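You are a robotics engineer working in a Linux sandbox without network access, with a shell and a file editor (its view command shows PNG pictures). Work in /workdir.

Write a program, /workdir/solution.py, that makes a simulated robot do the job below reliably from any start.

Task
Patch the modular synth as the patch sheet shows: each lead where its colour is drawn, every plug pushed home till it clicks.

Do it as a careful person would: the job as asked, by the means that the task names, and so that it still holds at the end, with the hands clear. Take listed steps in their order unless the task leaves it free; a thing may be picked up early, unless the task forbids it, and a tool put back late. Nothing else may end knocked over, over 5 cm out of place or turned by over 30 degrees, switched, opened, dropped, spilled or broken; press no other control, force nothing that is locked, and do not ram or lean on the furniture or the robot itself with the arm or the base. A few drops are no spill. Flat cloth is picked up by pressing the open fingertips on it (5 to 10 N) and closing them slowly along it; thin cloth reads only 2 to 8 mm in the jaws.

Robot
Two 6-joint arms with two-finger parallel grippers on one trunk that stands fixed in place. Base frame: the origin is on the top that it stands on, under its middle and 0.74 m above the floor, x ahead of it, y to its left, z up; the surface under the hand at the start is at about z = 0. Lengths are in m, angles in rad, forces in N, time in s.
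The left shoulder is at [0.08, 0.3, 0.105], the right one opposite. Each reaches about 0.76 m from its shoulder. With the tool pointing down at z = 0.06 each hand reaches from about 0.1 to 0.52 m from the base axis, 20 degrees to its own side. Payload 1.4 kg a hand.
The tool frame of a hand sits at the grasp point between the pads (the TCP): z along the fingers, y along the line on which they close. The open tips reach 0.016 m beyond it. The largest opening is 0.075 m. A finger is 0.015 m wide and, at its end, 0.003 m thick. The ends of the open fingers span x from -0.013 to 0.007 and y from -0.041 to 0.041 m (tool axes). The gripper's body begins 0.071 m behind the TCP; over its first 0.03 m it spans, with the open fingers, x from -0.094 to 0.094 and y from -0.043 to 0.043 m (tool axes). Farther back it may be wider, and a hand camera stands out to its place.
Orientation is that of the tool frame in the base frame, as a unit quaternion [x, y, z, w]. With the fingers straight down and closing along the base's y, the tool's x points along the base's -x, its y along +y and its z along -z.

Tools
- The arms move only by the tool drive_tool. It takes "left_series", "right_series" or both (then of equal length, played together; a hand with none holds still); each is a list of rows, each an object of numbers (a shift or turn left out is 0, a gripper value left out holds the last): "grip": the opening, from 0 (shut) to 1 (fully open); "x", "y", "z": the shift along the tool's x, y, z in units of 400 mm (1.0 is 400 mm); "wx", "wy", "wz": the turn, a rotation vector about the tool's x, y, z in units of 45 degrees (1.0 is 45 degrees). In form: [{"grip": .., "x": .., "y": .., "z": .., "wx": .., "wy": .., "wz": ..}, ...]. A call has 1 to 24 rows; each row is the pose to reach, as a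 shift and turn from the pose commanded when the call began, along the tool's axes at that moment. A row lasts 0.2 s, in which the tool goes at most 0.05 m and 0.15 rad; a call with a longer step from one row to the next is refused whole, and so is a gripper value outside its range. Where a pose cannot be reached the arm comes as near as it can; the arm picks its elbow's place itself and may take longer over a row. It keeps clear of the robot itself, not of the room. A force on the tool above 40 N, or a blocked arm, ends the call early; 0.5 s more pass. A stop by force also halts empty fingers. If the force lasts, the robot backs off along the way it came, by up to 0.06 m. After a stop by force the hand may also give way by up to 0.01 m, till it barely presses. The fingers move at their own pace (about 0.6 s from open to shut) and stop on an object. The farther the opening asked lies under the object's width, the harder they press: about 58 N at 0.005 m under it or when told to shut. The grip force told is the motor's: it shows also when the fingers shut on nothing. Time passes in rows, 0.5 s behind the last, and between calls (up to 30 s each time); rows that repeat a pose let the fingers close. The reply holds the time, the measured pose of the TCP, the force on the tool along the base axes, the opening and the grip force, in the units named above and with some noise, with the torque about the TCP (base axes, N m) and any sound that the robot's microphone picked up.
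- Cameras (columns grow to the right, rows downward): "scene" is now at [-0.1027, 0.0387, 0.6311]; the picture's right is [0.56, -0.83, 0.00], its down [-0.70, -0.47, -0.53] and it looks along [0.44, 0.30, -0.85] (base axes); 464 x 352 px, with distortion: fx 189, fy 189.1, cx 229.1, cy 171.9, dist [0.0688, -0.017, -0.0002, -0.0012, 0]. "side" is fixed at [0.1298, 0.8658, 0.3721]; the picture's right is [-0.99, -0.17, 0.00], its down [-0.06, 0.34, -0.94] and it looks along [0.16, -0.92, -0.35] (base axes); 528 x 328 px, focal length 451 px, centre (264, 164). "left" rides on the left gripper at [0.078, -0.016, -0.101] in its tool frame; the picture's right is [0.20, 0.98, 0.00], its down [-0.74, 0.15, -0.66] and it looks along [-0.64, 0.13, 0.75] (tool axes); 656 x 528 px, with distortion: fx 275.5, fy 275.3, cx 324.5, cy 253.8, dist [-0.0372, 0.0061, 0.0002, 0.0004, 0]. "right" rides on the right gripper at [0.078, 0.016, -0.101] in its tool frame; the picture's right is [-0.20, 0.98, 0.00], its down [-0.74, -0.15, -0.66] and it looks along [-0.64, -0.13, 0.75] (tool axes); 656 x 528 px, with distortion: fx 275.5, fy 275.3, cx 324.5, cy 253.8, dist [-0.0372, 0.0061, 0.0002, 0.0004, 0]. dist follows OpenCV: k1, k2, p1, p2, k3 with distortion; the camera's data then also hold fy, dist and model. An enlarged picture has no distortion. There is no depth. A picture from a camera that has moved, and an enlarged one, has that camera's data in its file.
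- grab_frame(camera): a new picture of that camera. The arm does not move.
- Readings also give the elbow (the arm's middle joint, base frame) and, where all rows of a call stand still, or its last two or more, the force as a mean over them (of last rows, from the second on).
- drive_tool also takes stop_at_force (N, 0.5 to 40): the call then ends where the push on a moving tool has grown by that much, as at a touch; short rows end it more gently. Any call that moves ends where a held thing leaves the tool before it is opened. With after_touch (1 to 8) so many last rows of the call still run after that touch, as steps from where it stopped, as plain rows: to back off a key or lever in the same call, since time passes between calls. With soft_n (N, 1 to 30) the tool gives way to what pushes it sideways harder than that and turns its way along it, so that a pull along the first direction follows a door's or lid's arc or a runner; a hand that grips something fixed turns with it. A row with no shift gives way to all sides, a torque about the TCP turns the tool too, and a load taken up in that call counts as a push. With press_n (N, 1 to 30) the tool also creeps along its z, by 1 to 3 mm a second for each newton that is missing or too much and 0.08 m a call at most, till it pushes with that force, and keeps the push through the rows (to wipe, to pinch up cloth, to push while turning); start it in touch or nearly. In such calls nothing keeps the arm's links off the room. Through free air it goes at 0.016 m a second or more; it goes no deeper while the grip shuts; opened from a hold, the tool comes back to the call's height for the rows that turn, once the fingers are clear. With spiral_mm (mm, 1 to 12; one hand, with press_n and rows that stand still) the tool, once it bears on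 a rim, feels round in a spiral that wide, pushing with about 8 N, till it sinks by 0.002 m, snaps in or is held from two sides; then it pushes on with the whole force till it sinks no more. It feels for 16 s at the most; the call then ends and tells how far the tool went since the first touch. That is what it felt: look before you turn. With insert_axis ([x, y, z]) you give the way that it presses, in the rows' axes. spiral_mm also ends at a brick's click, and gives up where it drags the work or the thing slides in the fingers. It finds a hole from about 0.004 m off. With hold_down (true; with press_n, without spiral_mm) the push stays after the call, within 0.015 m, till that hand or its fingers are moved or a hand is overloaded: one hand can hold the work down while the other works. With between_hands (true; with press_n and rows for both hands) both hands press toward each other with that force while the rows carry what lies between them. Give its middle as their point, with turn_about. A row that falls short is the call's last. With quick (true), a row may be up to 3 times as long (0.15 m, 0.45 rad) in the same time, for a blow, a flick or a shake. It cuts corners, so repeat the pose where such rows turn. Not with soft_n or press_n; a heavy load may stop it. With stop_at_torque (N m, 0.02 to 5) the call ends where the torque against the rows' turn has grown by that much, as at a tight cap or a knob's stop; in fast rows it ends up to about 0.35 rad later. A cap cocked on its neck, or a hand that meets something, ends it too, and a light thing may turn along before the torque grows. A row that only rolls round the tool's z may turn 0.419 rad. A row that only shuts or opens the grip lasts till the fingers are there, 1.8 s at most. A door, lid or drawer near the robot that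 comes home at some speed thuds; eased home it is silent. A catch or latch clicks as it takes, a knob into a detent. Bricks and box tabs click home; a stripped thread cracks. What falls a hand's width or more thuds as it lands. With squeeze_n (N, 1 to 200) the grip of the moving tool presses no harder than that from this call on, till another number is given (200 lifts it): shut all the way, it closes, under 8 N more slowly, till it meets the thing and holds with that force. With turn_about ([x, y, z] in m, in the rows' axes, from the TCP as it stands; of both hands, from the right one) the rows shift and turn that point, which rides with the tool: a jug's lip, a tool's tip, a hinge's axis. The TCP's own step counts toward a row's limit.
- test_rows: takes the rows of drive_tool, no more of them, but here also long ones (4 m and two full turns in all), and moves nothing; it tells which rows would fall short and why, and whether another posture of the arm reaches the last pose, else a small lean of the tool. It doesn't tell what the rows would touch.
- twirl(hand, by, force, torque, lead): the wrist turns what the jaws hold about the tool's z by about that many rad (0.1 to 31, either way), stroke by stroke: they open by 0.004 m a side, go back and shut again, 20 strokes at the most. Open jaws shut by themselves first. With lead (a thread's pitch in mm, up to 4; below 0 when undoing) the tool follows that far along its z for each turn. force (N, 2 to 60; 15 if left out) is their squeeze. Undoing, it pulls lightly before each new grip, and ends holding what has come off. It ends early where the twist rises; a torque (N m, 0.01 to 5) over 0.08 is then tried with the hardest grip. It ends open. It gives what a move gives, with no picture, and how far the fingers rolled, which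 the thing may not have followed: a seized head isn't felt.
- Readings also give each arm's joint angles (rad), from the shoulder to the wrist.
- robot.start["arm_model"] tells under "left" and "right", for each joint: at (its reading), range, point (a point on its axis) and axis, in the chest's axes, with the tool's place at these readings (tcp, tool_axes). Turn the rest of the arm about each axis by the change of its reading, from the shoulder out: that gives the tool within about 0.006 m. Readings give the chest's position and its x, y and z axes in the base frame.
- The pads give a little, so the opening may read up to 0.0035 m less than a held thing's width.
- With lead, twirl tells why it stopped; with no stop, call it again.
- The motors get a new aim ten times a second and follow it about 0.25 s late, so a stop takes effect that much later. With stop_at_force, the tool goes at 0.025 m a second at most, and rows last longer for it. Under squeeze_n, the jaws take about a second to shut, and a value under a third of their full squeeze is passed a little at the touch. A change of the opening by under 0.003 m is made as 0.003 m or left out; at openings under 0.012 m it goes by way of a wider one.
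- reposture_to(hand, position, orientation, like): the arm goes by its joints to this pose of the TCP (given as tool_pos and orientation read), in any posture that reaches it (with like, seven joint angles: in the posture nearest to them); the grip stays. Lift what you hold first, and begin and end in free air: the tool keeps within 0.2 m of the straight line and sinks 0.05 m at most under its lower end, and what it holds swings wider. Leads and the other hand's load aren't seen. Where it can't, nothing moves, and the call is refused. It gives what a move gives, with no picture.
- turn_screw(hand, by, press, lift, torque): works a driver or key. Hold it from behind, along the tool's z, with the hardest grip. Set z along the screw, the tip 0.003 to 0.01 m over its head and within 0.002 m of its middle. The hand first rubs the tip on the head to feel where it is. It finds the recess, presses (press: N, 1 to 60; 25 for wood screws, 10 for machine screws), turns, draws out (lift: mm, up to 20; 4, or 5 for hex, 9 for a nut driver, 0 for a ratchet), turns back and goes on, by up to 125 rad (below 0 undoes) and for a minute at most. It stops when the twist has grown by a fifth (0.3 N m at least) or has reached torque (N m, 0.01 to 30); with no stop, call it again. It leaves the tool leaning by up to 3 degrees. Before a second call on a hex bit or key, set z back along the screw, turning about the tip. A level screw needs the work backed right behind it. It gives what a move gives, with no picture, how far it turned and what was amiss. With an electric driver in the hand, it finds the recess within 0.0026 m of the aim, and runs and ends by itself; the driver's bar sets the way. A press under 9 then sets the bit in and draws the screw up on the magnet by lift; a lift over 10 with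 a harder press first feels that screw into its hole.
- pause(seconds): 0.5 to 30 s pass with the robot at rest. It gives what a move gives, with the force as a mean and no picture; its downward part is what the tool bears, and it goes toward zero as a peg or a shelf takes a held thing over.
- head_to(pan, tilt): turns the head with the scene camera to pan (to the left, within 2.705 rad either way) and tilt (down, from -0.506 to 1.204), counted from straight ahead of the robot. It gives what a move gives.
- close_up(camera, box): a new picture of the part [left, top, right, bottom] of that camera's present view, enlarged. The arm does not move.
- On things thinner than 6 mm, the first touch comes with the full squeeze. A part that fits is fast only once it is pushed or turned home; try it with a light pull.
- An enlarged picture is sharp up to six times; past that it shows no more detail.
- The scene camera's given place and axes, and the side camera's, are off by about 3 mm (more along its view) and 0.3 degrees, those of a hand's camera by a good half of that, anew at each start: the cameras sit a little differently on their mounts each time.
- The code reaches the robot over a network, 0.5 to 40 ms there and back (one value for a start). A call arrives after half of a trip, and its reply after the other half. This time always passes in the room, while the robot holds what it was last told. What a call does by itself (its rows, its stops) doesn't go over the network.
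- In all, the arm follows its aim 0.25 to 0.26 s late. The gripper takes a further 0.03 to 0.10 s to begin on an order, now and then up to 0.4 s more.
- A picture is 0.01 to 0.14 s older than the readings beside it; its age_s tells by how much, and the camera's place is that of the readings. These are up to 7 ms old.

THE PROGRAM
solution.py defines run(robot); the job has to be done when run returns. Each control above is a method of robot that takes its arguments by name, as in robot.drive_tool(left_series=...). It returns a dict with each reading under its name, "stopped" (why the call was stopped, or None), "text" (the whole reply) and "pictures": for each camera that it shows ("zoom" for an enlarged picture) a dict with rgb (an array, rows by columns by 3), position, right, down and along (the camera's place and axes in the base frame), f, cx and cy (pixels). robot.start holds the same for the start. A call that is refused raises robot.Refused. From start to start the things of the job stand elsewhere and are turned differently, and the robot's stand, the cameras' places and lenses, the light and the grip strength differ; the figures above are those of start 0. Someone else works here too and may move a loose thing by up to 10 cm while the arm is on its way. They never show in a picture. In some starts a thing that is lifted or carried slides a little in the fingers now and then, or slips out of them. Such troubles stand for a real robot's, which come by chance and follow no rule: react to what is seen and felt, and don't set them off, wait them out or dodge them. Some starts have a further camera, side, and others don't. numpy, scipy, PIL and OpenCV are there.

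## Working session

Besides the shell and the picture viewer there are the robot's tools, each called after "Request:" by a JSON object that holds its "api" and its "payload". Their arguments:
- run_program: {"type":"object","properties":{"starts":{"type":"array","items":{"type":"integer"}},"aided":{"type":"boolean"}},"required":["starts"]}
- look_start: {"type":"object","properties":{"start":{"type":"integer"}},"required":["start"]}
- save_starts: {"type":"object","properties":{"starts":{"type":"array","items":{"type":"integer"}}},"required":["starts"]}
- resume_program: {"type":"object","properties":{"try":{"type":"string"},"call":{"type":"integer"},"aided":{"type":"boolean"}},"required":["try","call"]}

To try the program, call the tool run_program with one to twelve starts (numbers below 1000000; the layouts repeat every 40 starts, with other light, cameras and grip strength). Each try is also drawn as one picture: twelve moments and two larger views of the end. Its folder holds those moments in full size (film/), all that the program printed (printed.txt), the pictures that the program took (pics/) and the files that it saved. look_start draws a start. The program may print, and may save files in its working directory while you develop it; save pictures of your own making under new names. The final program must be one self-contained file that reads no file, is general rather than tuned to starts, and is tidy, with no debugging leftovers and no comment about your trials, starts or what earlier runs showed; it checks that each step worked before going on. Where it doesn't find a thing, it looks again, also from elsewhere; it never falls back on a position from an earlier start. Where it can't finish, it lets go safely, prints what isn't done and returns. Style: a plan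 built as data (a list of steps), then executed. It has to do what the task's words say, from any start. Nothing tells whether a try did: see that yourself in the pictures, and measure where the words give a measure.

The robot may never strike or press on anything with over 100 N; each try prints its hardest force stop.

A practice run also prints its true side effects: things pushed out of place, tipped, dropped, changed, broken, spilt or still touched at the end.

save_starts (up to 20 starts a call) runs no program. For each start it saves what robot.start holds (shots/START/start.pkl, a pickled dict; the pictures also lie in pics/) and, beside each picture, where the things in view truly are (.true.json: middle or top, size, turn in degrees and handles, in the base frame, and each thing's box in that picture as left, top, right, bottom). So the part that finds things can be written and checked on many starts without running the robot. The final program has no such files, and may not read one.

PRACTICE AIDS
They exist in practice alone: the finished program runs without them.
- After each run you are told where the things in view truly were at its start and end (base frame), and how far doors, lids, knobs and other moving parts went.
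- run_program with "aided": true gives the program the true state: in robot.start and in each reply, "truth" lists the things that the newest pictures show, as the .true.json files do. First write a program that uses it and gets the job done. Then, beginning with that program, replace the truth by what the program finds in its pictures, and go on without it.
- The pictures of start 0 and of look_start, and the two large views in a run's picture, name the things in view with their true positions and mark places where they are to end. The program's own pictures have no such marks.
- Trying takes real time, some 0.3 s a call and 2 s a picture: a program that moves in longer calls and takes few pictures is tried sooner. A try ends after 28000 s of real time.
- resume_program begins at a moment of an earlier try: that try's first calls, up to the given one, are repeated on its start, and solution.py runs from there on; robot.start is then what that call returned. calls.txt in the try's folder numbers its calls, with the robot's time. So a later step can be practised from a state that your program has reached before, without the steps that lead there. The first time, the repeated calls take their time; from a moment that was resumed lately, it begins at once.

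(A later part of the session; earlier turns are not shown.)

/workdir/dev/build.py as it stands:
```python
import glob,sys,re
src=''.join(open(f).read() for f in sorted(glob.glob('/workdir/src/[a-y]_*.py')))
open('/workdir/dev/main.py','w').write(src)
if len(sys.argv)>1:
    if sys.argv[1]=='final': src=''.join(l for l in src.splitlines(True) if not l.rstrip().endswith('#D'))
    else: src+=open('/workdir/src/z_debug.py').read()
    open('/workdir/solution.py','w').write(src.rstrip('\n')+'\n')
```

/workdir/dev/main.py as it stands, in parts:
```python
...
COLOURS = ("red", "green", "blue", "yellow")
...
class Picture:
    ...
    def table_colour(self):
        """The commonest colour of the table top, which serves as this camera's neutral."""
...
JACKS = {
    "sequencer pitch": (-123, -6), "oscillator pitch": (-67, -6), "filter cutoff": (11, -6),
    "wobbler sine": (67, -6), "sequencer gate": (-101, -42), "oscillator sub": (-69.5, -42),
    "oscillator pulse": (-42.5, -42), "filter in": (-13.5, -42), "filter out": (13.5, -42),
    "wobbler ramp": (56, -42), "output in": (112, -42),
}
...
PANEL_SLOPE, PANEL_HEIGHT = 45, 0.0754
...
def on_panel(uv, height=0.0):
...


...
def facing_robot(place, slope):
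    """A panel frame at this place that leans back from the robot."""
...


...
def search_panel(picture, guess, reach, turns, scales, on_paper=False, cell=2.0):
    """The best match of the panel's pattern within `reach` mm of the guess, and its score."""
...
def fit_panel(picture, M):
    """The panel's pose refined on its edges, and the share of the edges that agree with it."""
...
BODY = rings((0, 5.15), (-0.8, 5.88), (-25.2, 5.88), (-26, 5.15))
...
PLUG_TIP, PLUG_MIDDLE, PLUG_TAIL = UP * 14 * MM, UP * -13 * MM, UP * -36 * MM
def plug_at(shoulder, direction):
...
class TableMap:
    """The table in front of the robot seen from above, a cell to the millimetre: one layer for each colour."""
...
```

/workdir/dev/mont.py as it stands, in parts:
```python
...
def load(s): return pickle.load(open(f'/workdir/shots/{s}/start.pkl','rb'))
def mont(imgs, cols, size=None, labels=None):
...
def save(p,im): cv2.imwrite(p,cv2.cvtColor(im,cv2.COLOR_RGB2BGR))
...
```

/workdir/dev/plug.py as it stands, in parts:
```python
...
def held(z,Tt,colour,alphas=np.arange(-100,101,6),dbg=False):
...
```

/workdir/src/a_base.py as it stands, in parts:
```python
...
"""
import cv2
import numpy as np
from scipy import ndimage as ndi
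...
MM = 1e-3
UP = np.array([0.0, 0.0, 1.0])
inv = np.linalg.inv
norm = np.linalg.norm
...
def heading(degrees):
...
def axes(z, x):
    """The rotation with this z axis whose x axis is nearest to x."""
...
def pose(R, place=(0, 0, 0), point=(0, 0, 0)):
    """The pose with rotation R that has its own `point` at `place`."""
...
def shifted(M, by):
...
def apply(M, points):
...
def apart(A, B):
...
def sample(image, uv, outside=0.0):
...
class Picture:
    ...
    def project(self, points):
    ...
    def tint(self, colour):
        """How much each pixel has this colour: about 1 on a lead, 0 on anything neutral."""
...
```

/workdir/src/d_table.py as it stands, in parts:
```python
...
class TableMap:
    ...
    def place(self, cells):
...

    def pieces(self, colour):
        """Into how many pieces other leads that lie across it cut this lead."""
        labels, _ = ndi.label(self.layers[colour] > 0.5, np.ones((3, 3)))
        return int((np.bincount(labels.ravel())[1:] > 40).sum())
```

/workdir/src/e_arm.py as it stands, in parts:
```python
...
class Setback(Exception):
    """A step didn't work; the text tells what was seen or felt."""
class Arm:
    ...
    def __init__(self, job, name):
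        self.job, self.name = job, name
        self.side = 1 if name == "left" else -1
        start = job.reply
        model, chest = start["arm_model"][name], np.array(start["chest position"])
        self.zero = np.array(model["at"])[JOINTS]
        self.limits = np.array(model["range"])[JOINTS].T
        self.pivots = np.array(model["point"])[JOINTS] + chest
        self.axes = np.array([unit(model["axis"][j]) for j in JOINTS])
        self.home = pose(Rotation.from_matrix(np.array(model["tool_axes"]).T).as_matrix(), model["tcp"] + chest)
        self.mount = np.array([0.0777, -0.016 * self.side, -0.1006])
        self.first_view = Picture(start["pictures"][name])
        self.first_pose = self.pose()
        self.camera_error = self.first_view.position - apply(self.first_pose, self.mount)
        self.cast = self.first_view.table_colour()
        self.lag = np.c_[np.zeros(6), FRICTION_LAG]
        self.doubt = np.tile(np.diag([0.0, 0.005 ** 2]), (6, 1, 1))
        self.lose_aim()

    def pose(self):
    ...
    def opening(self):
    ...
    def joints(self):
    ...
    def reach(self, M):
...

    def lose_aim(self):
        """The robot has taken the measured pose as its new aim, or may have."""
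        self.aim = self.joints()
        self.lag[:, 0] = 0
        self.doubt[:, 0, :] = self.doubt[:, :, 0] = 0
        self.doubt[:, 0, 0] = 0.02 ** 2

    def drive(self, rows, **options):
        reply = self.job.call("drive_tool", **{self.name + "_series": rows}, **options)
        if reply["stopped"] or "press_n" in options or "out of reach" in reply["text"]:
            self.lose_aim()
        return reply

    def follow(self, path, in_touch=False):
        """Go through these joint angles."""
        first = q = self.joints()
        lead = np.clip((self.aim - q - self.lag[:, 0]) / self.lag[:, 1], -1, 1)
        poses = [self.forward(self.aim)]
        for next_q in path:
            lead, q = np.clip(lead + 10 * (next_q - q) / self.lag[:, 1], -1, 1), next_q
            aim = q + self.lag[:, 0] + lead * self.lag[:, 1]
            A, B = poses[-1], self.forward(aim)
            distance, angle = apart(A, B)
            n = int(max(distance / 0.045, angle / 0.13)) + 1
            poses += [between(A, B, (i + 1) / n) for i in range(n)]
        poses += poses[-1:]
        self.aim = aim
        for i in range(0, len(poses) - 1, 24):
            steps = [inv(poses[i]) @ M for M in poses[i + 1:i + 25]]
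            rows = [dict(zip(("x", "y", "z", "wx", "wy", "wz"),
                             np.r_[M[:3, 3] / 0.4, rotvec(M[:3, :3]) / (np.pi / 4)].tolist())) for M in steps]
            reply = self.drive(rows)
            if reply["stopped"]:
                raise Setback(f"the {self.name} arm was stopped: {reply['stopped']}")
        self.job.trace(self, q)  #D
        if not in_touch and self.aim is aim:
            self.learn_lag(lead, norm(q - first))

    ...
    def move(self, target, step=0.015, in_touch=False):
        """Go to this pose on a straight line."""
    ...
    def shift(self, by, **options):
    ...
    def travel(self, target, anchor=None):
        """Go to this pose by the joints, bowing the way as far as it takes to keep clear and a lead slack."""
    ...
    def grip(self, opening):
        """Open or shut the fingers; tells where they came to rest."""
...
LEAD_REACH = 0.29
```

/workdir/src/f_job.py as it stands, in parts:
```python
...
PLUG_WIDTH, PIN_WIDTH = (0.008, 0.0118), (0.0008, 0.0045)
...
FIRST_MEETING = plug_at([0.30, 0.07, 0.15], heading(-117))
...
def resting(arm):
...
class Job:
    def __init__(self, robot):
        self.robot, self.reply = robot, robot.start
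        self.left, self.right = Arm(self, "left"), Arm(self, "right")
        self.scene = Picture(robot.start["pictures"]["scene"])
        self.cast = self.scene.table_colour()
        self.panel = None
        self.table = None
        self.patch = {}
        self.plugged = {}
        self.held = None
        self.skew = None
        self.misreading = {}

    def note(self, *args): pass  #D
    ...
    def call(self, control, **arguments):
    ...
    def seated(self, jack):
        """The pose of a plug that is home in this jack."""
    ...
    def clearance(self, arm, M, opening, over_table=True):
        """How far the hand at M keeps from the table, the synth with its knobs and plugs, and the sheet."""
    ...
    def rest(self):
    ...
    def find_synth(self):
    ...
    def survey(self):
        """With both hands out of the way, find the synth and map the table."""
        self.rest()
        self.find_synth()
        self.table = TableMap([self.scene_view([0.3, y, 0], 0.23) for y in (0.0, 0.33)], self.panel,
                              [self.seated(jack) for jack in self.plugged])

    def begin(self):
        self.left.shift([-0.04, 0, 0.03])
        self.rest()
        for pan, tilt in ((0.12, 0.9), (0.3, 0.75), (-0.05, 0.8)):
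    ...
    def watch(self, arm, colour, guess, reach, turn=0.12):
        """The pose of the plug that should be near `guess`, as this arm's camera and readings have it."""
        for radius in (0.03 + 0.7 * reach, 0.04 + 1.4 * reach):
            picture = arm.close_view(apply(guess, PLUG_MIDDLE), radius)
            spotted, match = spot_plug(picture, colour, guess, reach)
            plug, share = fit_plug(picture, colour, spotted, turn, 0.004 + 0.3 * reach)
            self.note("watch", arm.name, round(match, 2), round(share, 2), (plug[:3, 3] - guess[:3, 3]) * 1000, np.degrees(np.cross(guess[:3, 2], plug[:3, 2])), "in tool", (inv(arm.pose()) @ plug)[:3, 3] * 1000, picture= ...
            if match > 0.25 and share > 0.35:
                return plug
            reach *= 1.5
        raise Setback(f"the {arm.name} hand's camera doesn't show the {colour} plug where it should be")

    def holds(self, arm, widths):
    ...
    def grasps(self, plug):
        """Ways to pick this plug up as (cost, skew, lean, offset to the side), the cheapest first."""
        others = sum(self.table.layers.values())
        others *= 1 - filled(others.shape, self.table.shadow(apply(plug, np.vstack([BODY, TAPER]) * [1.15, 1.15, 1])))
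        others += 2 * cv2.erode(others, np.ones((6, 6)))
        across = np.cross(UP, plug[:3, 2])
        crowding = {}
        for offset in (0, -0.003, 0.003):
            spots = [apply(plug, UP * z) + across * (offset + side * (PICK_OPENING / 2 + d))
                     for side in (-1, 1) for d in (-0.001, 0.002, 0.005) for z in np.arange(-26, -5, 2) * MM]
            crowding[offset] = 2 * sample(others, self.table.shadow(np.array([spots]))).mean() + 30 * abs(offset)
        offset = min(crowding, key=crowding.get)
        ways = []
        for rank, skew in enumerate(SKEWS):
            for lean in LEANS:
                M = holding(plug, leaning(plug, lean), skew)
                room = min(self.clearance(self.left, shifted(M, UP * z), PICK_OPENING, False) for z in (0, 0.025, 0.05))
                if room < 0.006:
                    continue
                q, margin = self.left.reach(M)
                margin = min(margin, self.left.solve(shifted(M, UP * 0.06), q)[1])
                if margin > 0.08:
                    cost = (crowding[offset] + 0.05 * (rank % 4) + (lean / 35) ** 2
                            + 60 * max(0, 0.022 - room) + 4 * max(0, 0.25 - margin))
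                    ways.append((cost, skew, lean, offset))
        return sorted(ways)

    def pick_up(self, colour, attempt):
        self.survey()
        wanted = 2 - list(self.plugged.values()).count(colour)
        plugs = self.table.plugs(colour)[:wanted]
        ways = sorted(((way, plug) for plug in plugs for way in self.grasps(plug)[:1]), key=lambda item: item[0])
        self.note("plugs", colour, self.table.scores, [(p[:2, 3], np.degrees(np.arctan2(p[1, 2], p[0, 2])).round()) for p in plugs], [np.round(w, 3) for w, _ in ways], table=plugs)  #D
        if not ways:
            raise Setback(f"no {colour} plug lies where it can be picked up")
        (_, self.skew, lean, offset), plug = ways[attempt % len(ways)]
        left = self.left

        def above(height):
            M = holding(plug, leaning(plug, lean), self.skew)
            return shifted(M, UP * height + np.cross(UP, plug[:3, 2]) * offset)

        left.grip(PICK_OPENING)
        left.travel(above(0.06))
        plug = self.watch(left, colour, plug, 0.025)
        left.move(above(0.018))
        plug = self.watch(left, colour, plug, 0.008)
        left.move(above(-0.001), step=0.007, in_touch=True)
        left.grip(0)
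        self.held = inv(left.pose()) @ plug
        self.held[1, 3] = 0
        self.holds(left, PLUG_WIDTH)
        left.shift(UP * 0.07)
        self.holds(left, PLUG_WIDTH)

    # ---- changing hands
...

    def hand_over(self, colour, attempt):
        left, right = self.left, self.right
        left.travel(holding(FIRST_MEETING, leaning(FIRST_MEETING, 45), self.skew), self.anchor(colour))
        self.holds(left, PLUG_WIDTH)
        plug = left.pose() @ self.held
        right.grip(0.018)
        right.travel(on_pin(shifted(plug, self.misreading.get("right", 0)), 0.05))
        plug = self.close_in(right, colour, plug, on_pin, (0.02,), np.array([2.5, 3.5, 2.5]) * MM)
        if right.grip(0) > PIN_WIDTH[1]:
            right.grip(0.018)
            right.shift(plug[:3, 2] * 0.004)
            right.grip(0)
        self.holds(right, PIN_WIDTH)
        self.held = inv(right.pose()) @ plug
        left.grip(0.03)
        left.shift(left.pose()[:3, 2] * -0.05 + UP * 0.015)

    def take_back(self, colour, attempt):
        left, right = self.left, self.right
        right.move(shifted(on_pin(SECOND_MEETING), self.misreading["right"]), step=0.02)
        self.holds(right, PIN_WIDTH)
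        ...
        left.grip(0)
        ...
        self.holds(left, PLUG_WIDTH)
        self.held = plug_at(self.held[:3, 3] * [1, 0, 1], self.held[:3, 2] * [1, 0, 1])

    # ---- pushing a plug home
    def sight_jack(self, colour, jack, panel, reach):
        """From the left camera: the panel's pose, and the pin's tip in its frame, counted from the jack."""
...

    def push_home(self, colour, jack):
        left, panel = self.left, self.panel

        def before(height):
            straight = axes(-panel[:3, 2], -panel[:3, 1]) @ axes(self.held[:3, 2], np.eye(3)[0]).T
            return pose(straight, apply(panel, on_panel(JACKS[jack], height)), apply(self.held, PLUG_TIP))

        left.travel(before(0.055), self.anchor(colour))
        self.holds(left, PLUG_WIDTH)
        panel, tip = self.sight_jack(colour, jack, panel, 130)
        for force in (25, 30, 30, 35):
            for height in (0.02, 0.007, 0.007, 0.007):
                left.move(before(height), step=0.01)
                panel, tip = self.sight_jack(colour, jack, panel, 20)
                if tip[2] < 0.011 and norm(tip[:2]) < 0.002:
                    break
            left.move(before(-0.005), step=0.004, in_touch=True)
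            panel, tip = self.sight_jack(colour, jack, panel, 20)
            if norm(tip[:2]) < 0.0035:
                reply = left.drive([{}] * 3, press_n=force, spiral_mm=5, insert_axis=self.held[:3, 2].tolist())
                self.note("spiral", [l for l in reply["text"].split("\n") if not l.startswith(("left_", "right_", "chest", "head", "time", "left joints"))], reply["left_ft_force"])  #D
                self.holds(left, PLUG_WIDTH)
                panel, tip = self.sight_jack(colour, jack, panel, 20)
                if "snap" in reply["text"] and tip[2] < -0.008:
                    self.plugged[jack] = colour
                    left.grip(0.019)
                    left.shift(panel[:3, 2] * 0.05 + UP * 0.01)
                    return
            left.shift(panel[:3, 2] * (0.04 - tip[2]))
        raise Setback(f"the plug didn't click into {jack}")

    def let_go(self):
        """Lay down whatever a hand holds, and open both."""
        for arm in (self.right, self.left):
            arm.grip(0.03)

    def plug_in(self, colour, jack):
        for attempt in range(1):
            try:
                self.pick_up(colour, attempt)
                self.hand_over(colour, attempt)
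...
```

```bash
cd /workdir/src; python3 - <<'E'
s=open('e_arm.py').read()
s=s.replace('''        self.doubt = np.tile(np.diag([0.0, 0.005 ** 2]), (6, 1, 1))
        self.lose_aim()
''','''        self.doubt = np.tile(np.diag([0.015, 0.005]) ** 2, (6, 1, 1))
        self.aim = self.joints()
''')
a=s.index('    def lose_aim'); b=s.index('    def follow')
s=s[:a]+'''    def drive(self, rows, **options):
        """After a stop, the robot takes the measured poses of both arms as their aims."""
        reply = self.job.call("drive_tool", **{self.name + "_series": rows}, **options)
        self.job.heard += reply["text"]
        if reply["stopped"]:
            for arm in (self.job.left, self.job.right):
                arm.aim = arm.joints()
                arm.doubt[:, 0, 0] += 0.005 ** 2
        return reply

    def press(self, force, **options):
        """Push along the fingers with this force, and end with a stop so that the arm's aim is known again."""
        if not self.drive([{}] * 3, press_n=force, **options)["stopped"]:
            self.job.note("no stop", self.job.reply["left_ft_force"], self.job.heard[-200:].split("\\n")[-2:])  #D
            self.drive([{"z": 0.03}], stop_at_force=1)
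            self.aim = self.joints()
        self.job.note("press", [l[:70] for l in self.job.reply["text"].split("\\n") if not l.startswith(("left_", "right_", "chest", "head", "time", "left joints"))], self.job.reply["left_ft_force"])  #D

'''+s[b:]
s=s.replace("if not in_touch and self.aim is aim:","if not in_touch:")
open('e_arm.py','w').write(s)

s=open('d_table.py').read()
a=s.index('    def pieces')
s=s[:a]+'''    def covers(self, upper, lower):
        """Whether one lead lies across the other: then it bridges gaps in that one."""
        lead, top = [(self.layers[colour] > 0.5).astype(np.uint8) for colour in (lower, upper)]
        core = cv2.erode(lead, np.ones((3, 3))) > 0
        bridges = cv2.dilate(top, np.ones((5, 5))) & cv2.dilate(lead, np.ones((31, 31)))
        pieces = [(np.bincount(ndi.label(mask, np.ones((3, 3)))[0][core]) > 10).sum() for mask in (lead, lead | bridges)]
        return pieces[0] > pieces[1]

    def middle(self, colour):
        return self.place(ndi.center_of_mass(cv2.erode(self.layers[colour], np.ones((3, 3))) + 1e-9))

    def room(self, colour):
        """For each cell, how far it is from the synth and from leads of other colours."""
        taken = sum(layer for c, layer in self.layers.items() if c != colour) + (1 - self.open)
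        return ndi.distance_transform_edt(taken < 0.5) * MM


'''
open('d_table.py','w').write(s)

s=open('f_job.py').read()
s=s.replace('''        self.held = None
''','''        self.heard = ""
        self.holder = None
        self.held = None
''',1)
s=s.replace('''        self.rest()
        self.find_synth()
''','''        self.rest()
        picture = self.find_synth()
        for jack, colour in list(self.plugged.items()):
            body = picture.project(apply(self.seated(jack), BODY[None] * [0.6, 0.6, 1]))
            self.note("seated", jack, sample(picture.tint(colour), body).mean().round(2))  #D
            if sample(picture.tint(colour), body).mean() < 0.08:
                del self.plugged[jack]
''')
s=s.replace("if match > 0.25 and share > 0.35:","if match > 0.22 and share > 0.28:")
s=s.replace("cost = (crowding[offset] + 0.05 * (rank % 4) + (lean / 35) ** 2\n","cost = (crowding[offset] + 0.05 * (rank % 4) + (lean / 35) ** 2 + 2 * (0.35 - plug[0, 3])\n")
s=s.replace('''        self.holds(left, PLUG_WIDTH)
        left.shift(UP * 0.07)
''','''        self.holds(left, PLUG_WIDTH)
        self.holder = left
        left.shift(UP * 0.07)
''')
s=s.replace('''        self.held = inv(right.pose()) @ plug
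''','''        self.holder, self.held = right, inv(right.pose()) @ plug
''')
s=s.replace('''        self.held = inv(left.pose()) @ plug
        left.grip(0)
        self.holds(left, PLUG_WIDTH)
        right.grip(0.018)
''','''        held = inv(left.pose()) @ plug
        left.grip(0)
        self.holds(left, PLUG_WIDTH)
        self.holder, self.held = left, plug_at(held[:3, 3] * [1, 0, 1], held[:3, 2] * [1, 0, 1])
        right.grip(0.018)
''')
s=s.replace('''        self.held = plug_at(self.held[:3, 3] * [1, 0, 1], self.held[:3, 2] * [1, 0, 1])
''','')
a=s.index('    def push_home')
s=s[:a]+'''    def push_home(self, colour, jack):
        left, panel = self.left, self.panel

        def before(height):
            straight = axes(-panel[:3, 2], -panel[:3, 1]) @ axes(self.held[:3, 2], np.eye(3)[0]).T
            return pose(straight, apply(panel, on_panel(JACKS[jack], height)), apply(self.held, PLUG_TIP))

        left.travel(before(0.055), self.anchor(colour))
        self.holds(left, PLUG_WIDTH)
        panel, tip = self.sight_jack(colour, jack, panel, 130)
        for _ in range(4):
            for height in (0.022, 0.008, 0.008):
                left.move(before(height), step=0.01)
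                panel, tip = self.sight_jack(colour, jack, panel, 20)
                if tip[2] < 0.012 and norm(tip[:2]) < 0.0035:
                    break
            self.heard = ""
            left.move(before(-0.006), step=0.004, in_touch=True)
            panel, tip = self.sight_jack(colour, jack, panel, 20)
            if norm(tip[:2]) < 0.004:
                left.press(25, spiral_mm=5, insert_axis=self.held[:3, 2].tolist())
                panel, tip = self.sight_jack(colour, jack, panel, 20)
            if "snap" not in self.heard and tip[2] < -0.005:
                left.drive([{"z": 0.02 * i} for i in range(1, 13)], stop_at_force=36)
                self.note("shove", self.reply["stopped"], self.reply["left_ft_force"], "snap" in self.heard)  #D
                panel, tip = self.sight_jack(colour, jack, panel, 20)
            if "snap" in self.heard and tip[2] < -0.008:
                self.plugged[jack], self.holder = colour, None
                left.grip(0.019)
                left.shift(panel[:3, 2] * 0.05 + UP * 0.01)
                return
            left.shift(panel[:3, 2] * (0.035 - tip[2]))
            self.holds(left, PLUG_WIDTH)
        raise Setback("the plug didn't click")

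    # ---- when a step doesn't work

    def free_spot(self, colour):
        """The clearest place on the table that both hands and this lead reach."""
        cells = np.moveaxis(np.mgrid[130:220:5, 220:540:5], 0, -1).reshape(-1, 2)
        places, anchor = self.table.place(cells), self.anchor(colour)
        merit = np.minimum(self.table.room(colour)[tuple(cells.T)], 0.05) - 0.1 * abs(places[:, 1] - 0.12)
        if anchor is not None:
            merit -= np.maximum(0, norm(places - anchor, axis=1) + 0.04 - LEAD_REACH)
        return places[merit.argmax()]

    def lay_down(self, arm, colour):
        spot = self.free_spot(colour)
        ways = [pose(axes(heading(turn) * 0.5 - UP, -heading(turn)), spot + UP * 0.008, apply(self.held, PLUG_MIDDLE))
                for turn in range(-120, 121, 15)]
        M = max(ways, key=lambda M: min(arm.reach(shifted(M, UP * 0.06))[1], 0.3) + 0.03 * arm.side * M[0, 0]
                + 20 * min(self.clearance(arm, M, 0.03, False), 0.02))
        lowest = apply(M @ self.held, [PLUG_TIP, PLUG_TAIL])[:, 2].min()
        M = shifted(M, UP * max(0, 0.01 - lowest))
        arm.travel(shifted(M, UP * 0.06), self.anchor(colour))
        arm.move(M, in_touch=True)

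    def let_go(self, colour):
        """Take the free hand away, then lay down what the other one holds."""
        holder, self.holder = self.holder, None
        for arm in sorted((self.right, self.left), key=lambda arm: arm is holder):
            with suppress(Setback):
                if arm is holder and arm.opening() > PIN_WIDTH[0]:
                    arm.shift(arm.pose()[:3, 2] * -0.03)
                    self.lay_down(arm, colour)
            with suppress(Setback):
                arm.grip(0.026)
                if apart(arm.pose(), resting(arm))[0] > 0.04:
                    arm.shift(arm.pose()[:3, 2] * -0.045 + UP * 0.02)
                    arm.travel(resting(arm))

    def plug_in(self, colour, jack, attempt):
        try:
            self.pick_up(colour, attempt)
            self.hand_over(colour)
            self.take_back(colour)
            self.push_home(colour, jack)
        except Setback as setback:
            print(f"{colour} into {jack}: {setback}")
            self.note("SETBACK", colour, jack, setback)  #D
            self.let_go(colour)


def make_plan(job):
    """The (colour, jack) steps. Leads near the synth go first, as plugged ones hang over that part of the table;
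    but none before a lead that lies across it, or one whose jack is right below its own."""
    def waits_for(colour, other):
        above = any(abs(JACKS[a][0] - JACKS[b][0]) < 20 and JACKS[a][1] > JACKS[b][1]
                    for a in job.patch[colour] for b in job.patch[other])
        return above or job.table.covers(other, colour)

    waiting, plan = sorted(job.patch, key=lambda colour: -job.table.middle(colour)[0]), []
    while waiting:
        colour = next((c for c in waiting if not any(waits_for(c, other) for other in waiting if other != c)),
                      min(waiting, key=lambda c: max(JACKS[jack][1] for jack in job.patch[c])))
        waiting.remove(colour)
        near = (job.table.middle(colour) + 2 * FIRST_MEETING[:3, 3]) / 3
        plan += [(colour, jack) for jack in sorted(job.patch[colour], key=lambda j: norm(job.seated(j)[:3, 3] - near))]
    return plan


def run(robot):
    job = Job(robot)
    job.begin()
    plan = make_plan(job)
    job.note("plan", plan)  #D
    for colour, jack in plan:
        for attempt in range(2):
            if jack not in job.plugged:
                job.plug_in(colour, jack, attempt)
    job.survey()
    job.note("end", table=[])  #D
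    missing = [f"{colour} into {jack}" for colour, jack in plan if jack not in job.plugged]
    print("Not done: " + ", ".join(missing) if missing else "All leads are patched.")
'''
s=s.replace("def hand_over(self, colour, attempt)","def hand_over(self, colour)").replace("def take_back(self, colour, attempt)","def take_back(self, colour)")
open('f_job.py','w').write(s)
s=open('a_base.py').read()
s=s.replace('import cv2\n','from contextlib import suppress\n\nimport cv2\n',1)
open('a_base.py','w').write(s)
E
cd ../dev; python3 build.py; cat t3.py
```

```text
from main import *; from mont import *; import json,time,glob
np.set_printoptions(precision=3,suppress=True,linewidth=160)
ims=[]
for s in (0,2,5,9,11,25):
    l=pickle.load(open(f'/workdir/runs/023_start{s}/log.pkl','rb')); cast=Picture(load(s)['pictures']['scene']).table_colour()
    zs=[Picture(r['pictures']['zoom'],cast) for n,k,r in l if n=='close_up']
    M,sc=search_panel(zs[0],facing_robot([0.44,0.16,PANEL_HEIGHT],45),170,(-6,-3,0,3,6),(0.94,1,1.06)); M,g=fit_panel(zs[0],M)
    print(s,cast,[Picture(load(s)['pictures'][c]).table_colour() for c in ('left','right')],read_sheet(zs[0],M) is not None,end=' ')
    for ps in (zs[3:5],zs[2:3]):
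      tm=TableMap(ps,M,[]); print()
      for c in COLOURS:
        ps=tm.plugs(c); print('  ',c,tm.pieces(c),tm.scores[0],sorted(set(tm.scores[1])-set(tm.scores[0]))[-1:],end='')
    print()
for s in range(0,40,2): print(s,[Picture(load(s)['pictures'][c]).table_colour() for c in ('scene','left','right')])
```

```bash
cd /workdir/src; python3 - <<'E'
s=open('e_arm.py').read()
s=s.replace('''self.job.heard += reply["text"]''','''self.job.heard += "".join(line for line in reply["text"].splitlines() if line.startswith("heard"))''')
s=s.replace(''', self.job.heard[-200:].split("\\n")[-2:])  #D''',''', self.job.reply["text"][-200:].split("\\n")[-2:])  #D''')
open('e_arm.py','w').write(s)
E
cd ../dev; python3 build.py; cat > t4.py <<'E'
from main import *; from mont import *; import json,time,glob
np.set_printoptions(precision=3,suppress=True,linewidth=160)
ims=[]
for s in (0,2,5,9,11,25):
    l=pickle.load(open(f'/workdir/runs/023_start{s}/log.pkl','rb')); cast=Picture(load(s)['pictures']['scene']).table_colour()
    zs=[Picture(r['pictures']['zoom'],cast) for n,k,r in l if n=='close_up']
    M,sc=search_panel(zs[0],facing_robot([0.44,0.16,PANEL_HEIGHT],45),170,(-6,-3,0,3,6),(0.94,1,1.06)); M,g=fit_panel(zs[0],M)
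    tm=TableMap(zs[3:5],M,[])
    print(s,[(a,b) for a in COLOURS for b in COLOURS if a!=b and tm.covers(a,b)],[tm.middle(c)[:2] for c in COLOURS])
    im = sum(tm.layers[c][..., None] * np.array(col) for c, col in zip(COLOURS, ((255, 0, 0), (0, 255, 0), (60, 100, 255), (255, 255, 0))))
    ims.append(np.clip(im + (1 - tm.open[..., None]) * 50, 0, 255).astype(np.uint8)[::-1,::-1][100:].copy())
save('v/a.png',mont(ims,2,(800,390),['0','2','5','9','11','25']))
E
python3 t4.py
```

```text
0 [('red', 'blue'), ('green', 'yellow'), ('yellow', 'green')] [array([0.254, 0.011]), array([0.296, 0.336]), array([0.26 , 0.104]), array([0.232, 0.319])]
2 [] [array([0.231, 0.09 ]), array([0.368, 0.336]), array([ 0.403, -0.031]), array([0.25 , 0.361])]
5 [] [array([0.263, 0.05 ]), array([0.287, 0.249]), array([0.348, 0.015]), array([0.224, 0.346])]
9 [] [array([0.268, 0.053]), array([0.295, 0.288]), array([ 0.404, -0.038]), array([0.204, 0.302])]
11 [('red', 'blue')] [array([ 0.24 , -0.057]), array([0.32 , 0.243]), array([0.278, 0.034]), array([0.264, 0.336])]
25 [] [array([0.22 , 0.092]), array([0.336, 0.217]), array([ 0.434, -0.035]), array([0.27 , 0.302])]
```

View /workdir/dev/v/a.png

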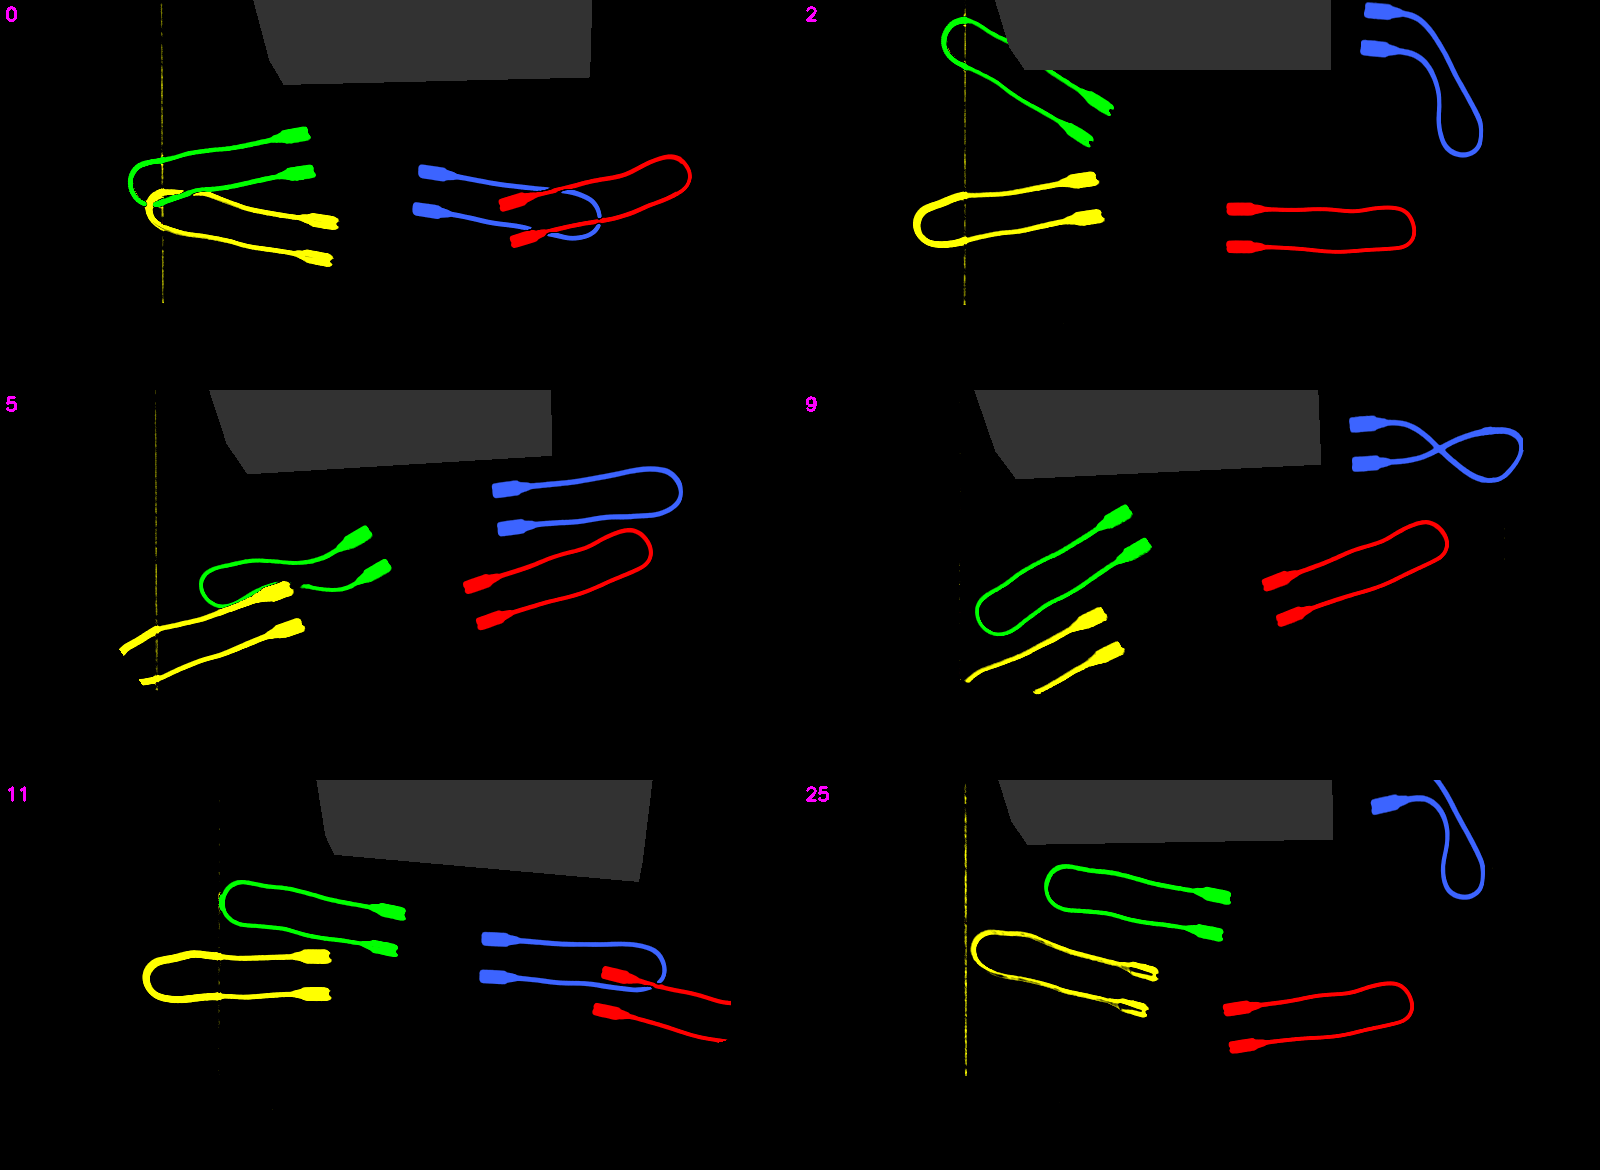

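```bash
cd /workdir/src; sed -i 's/bridges = cv2.dilate(top, np.ones((5, 5)))/bridges = cv2.dilate(top, np.ones((21, 21)))/' d_table.py; cd ../dev; python3 build.py dev; python3 t4.py | cut -c1-70
```

```text
0 [('red', 'blue'), ('green', 'yellow'), ('yellow', 'green')] [array([
2 [] [array([0.231, 0.09 ]), array([0.368, 0.336]), array([ 0.403, -0.
5 [('yellow', 'green')] [array([0.263, 0.05 ]), array([0.287, 0.249]),
9 [] [array([0.268, 0.053]), array([0.295, 0.288]), array([ 0.404, -0.
11 [('red', 'blue')] [array([ 0.24 , -0.057]), array([0.32 , 0.243]), 
25 [] [array([0.22 , 0.092]), array([0.336, 0.217]), array([ 0.434, -0
```

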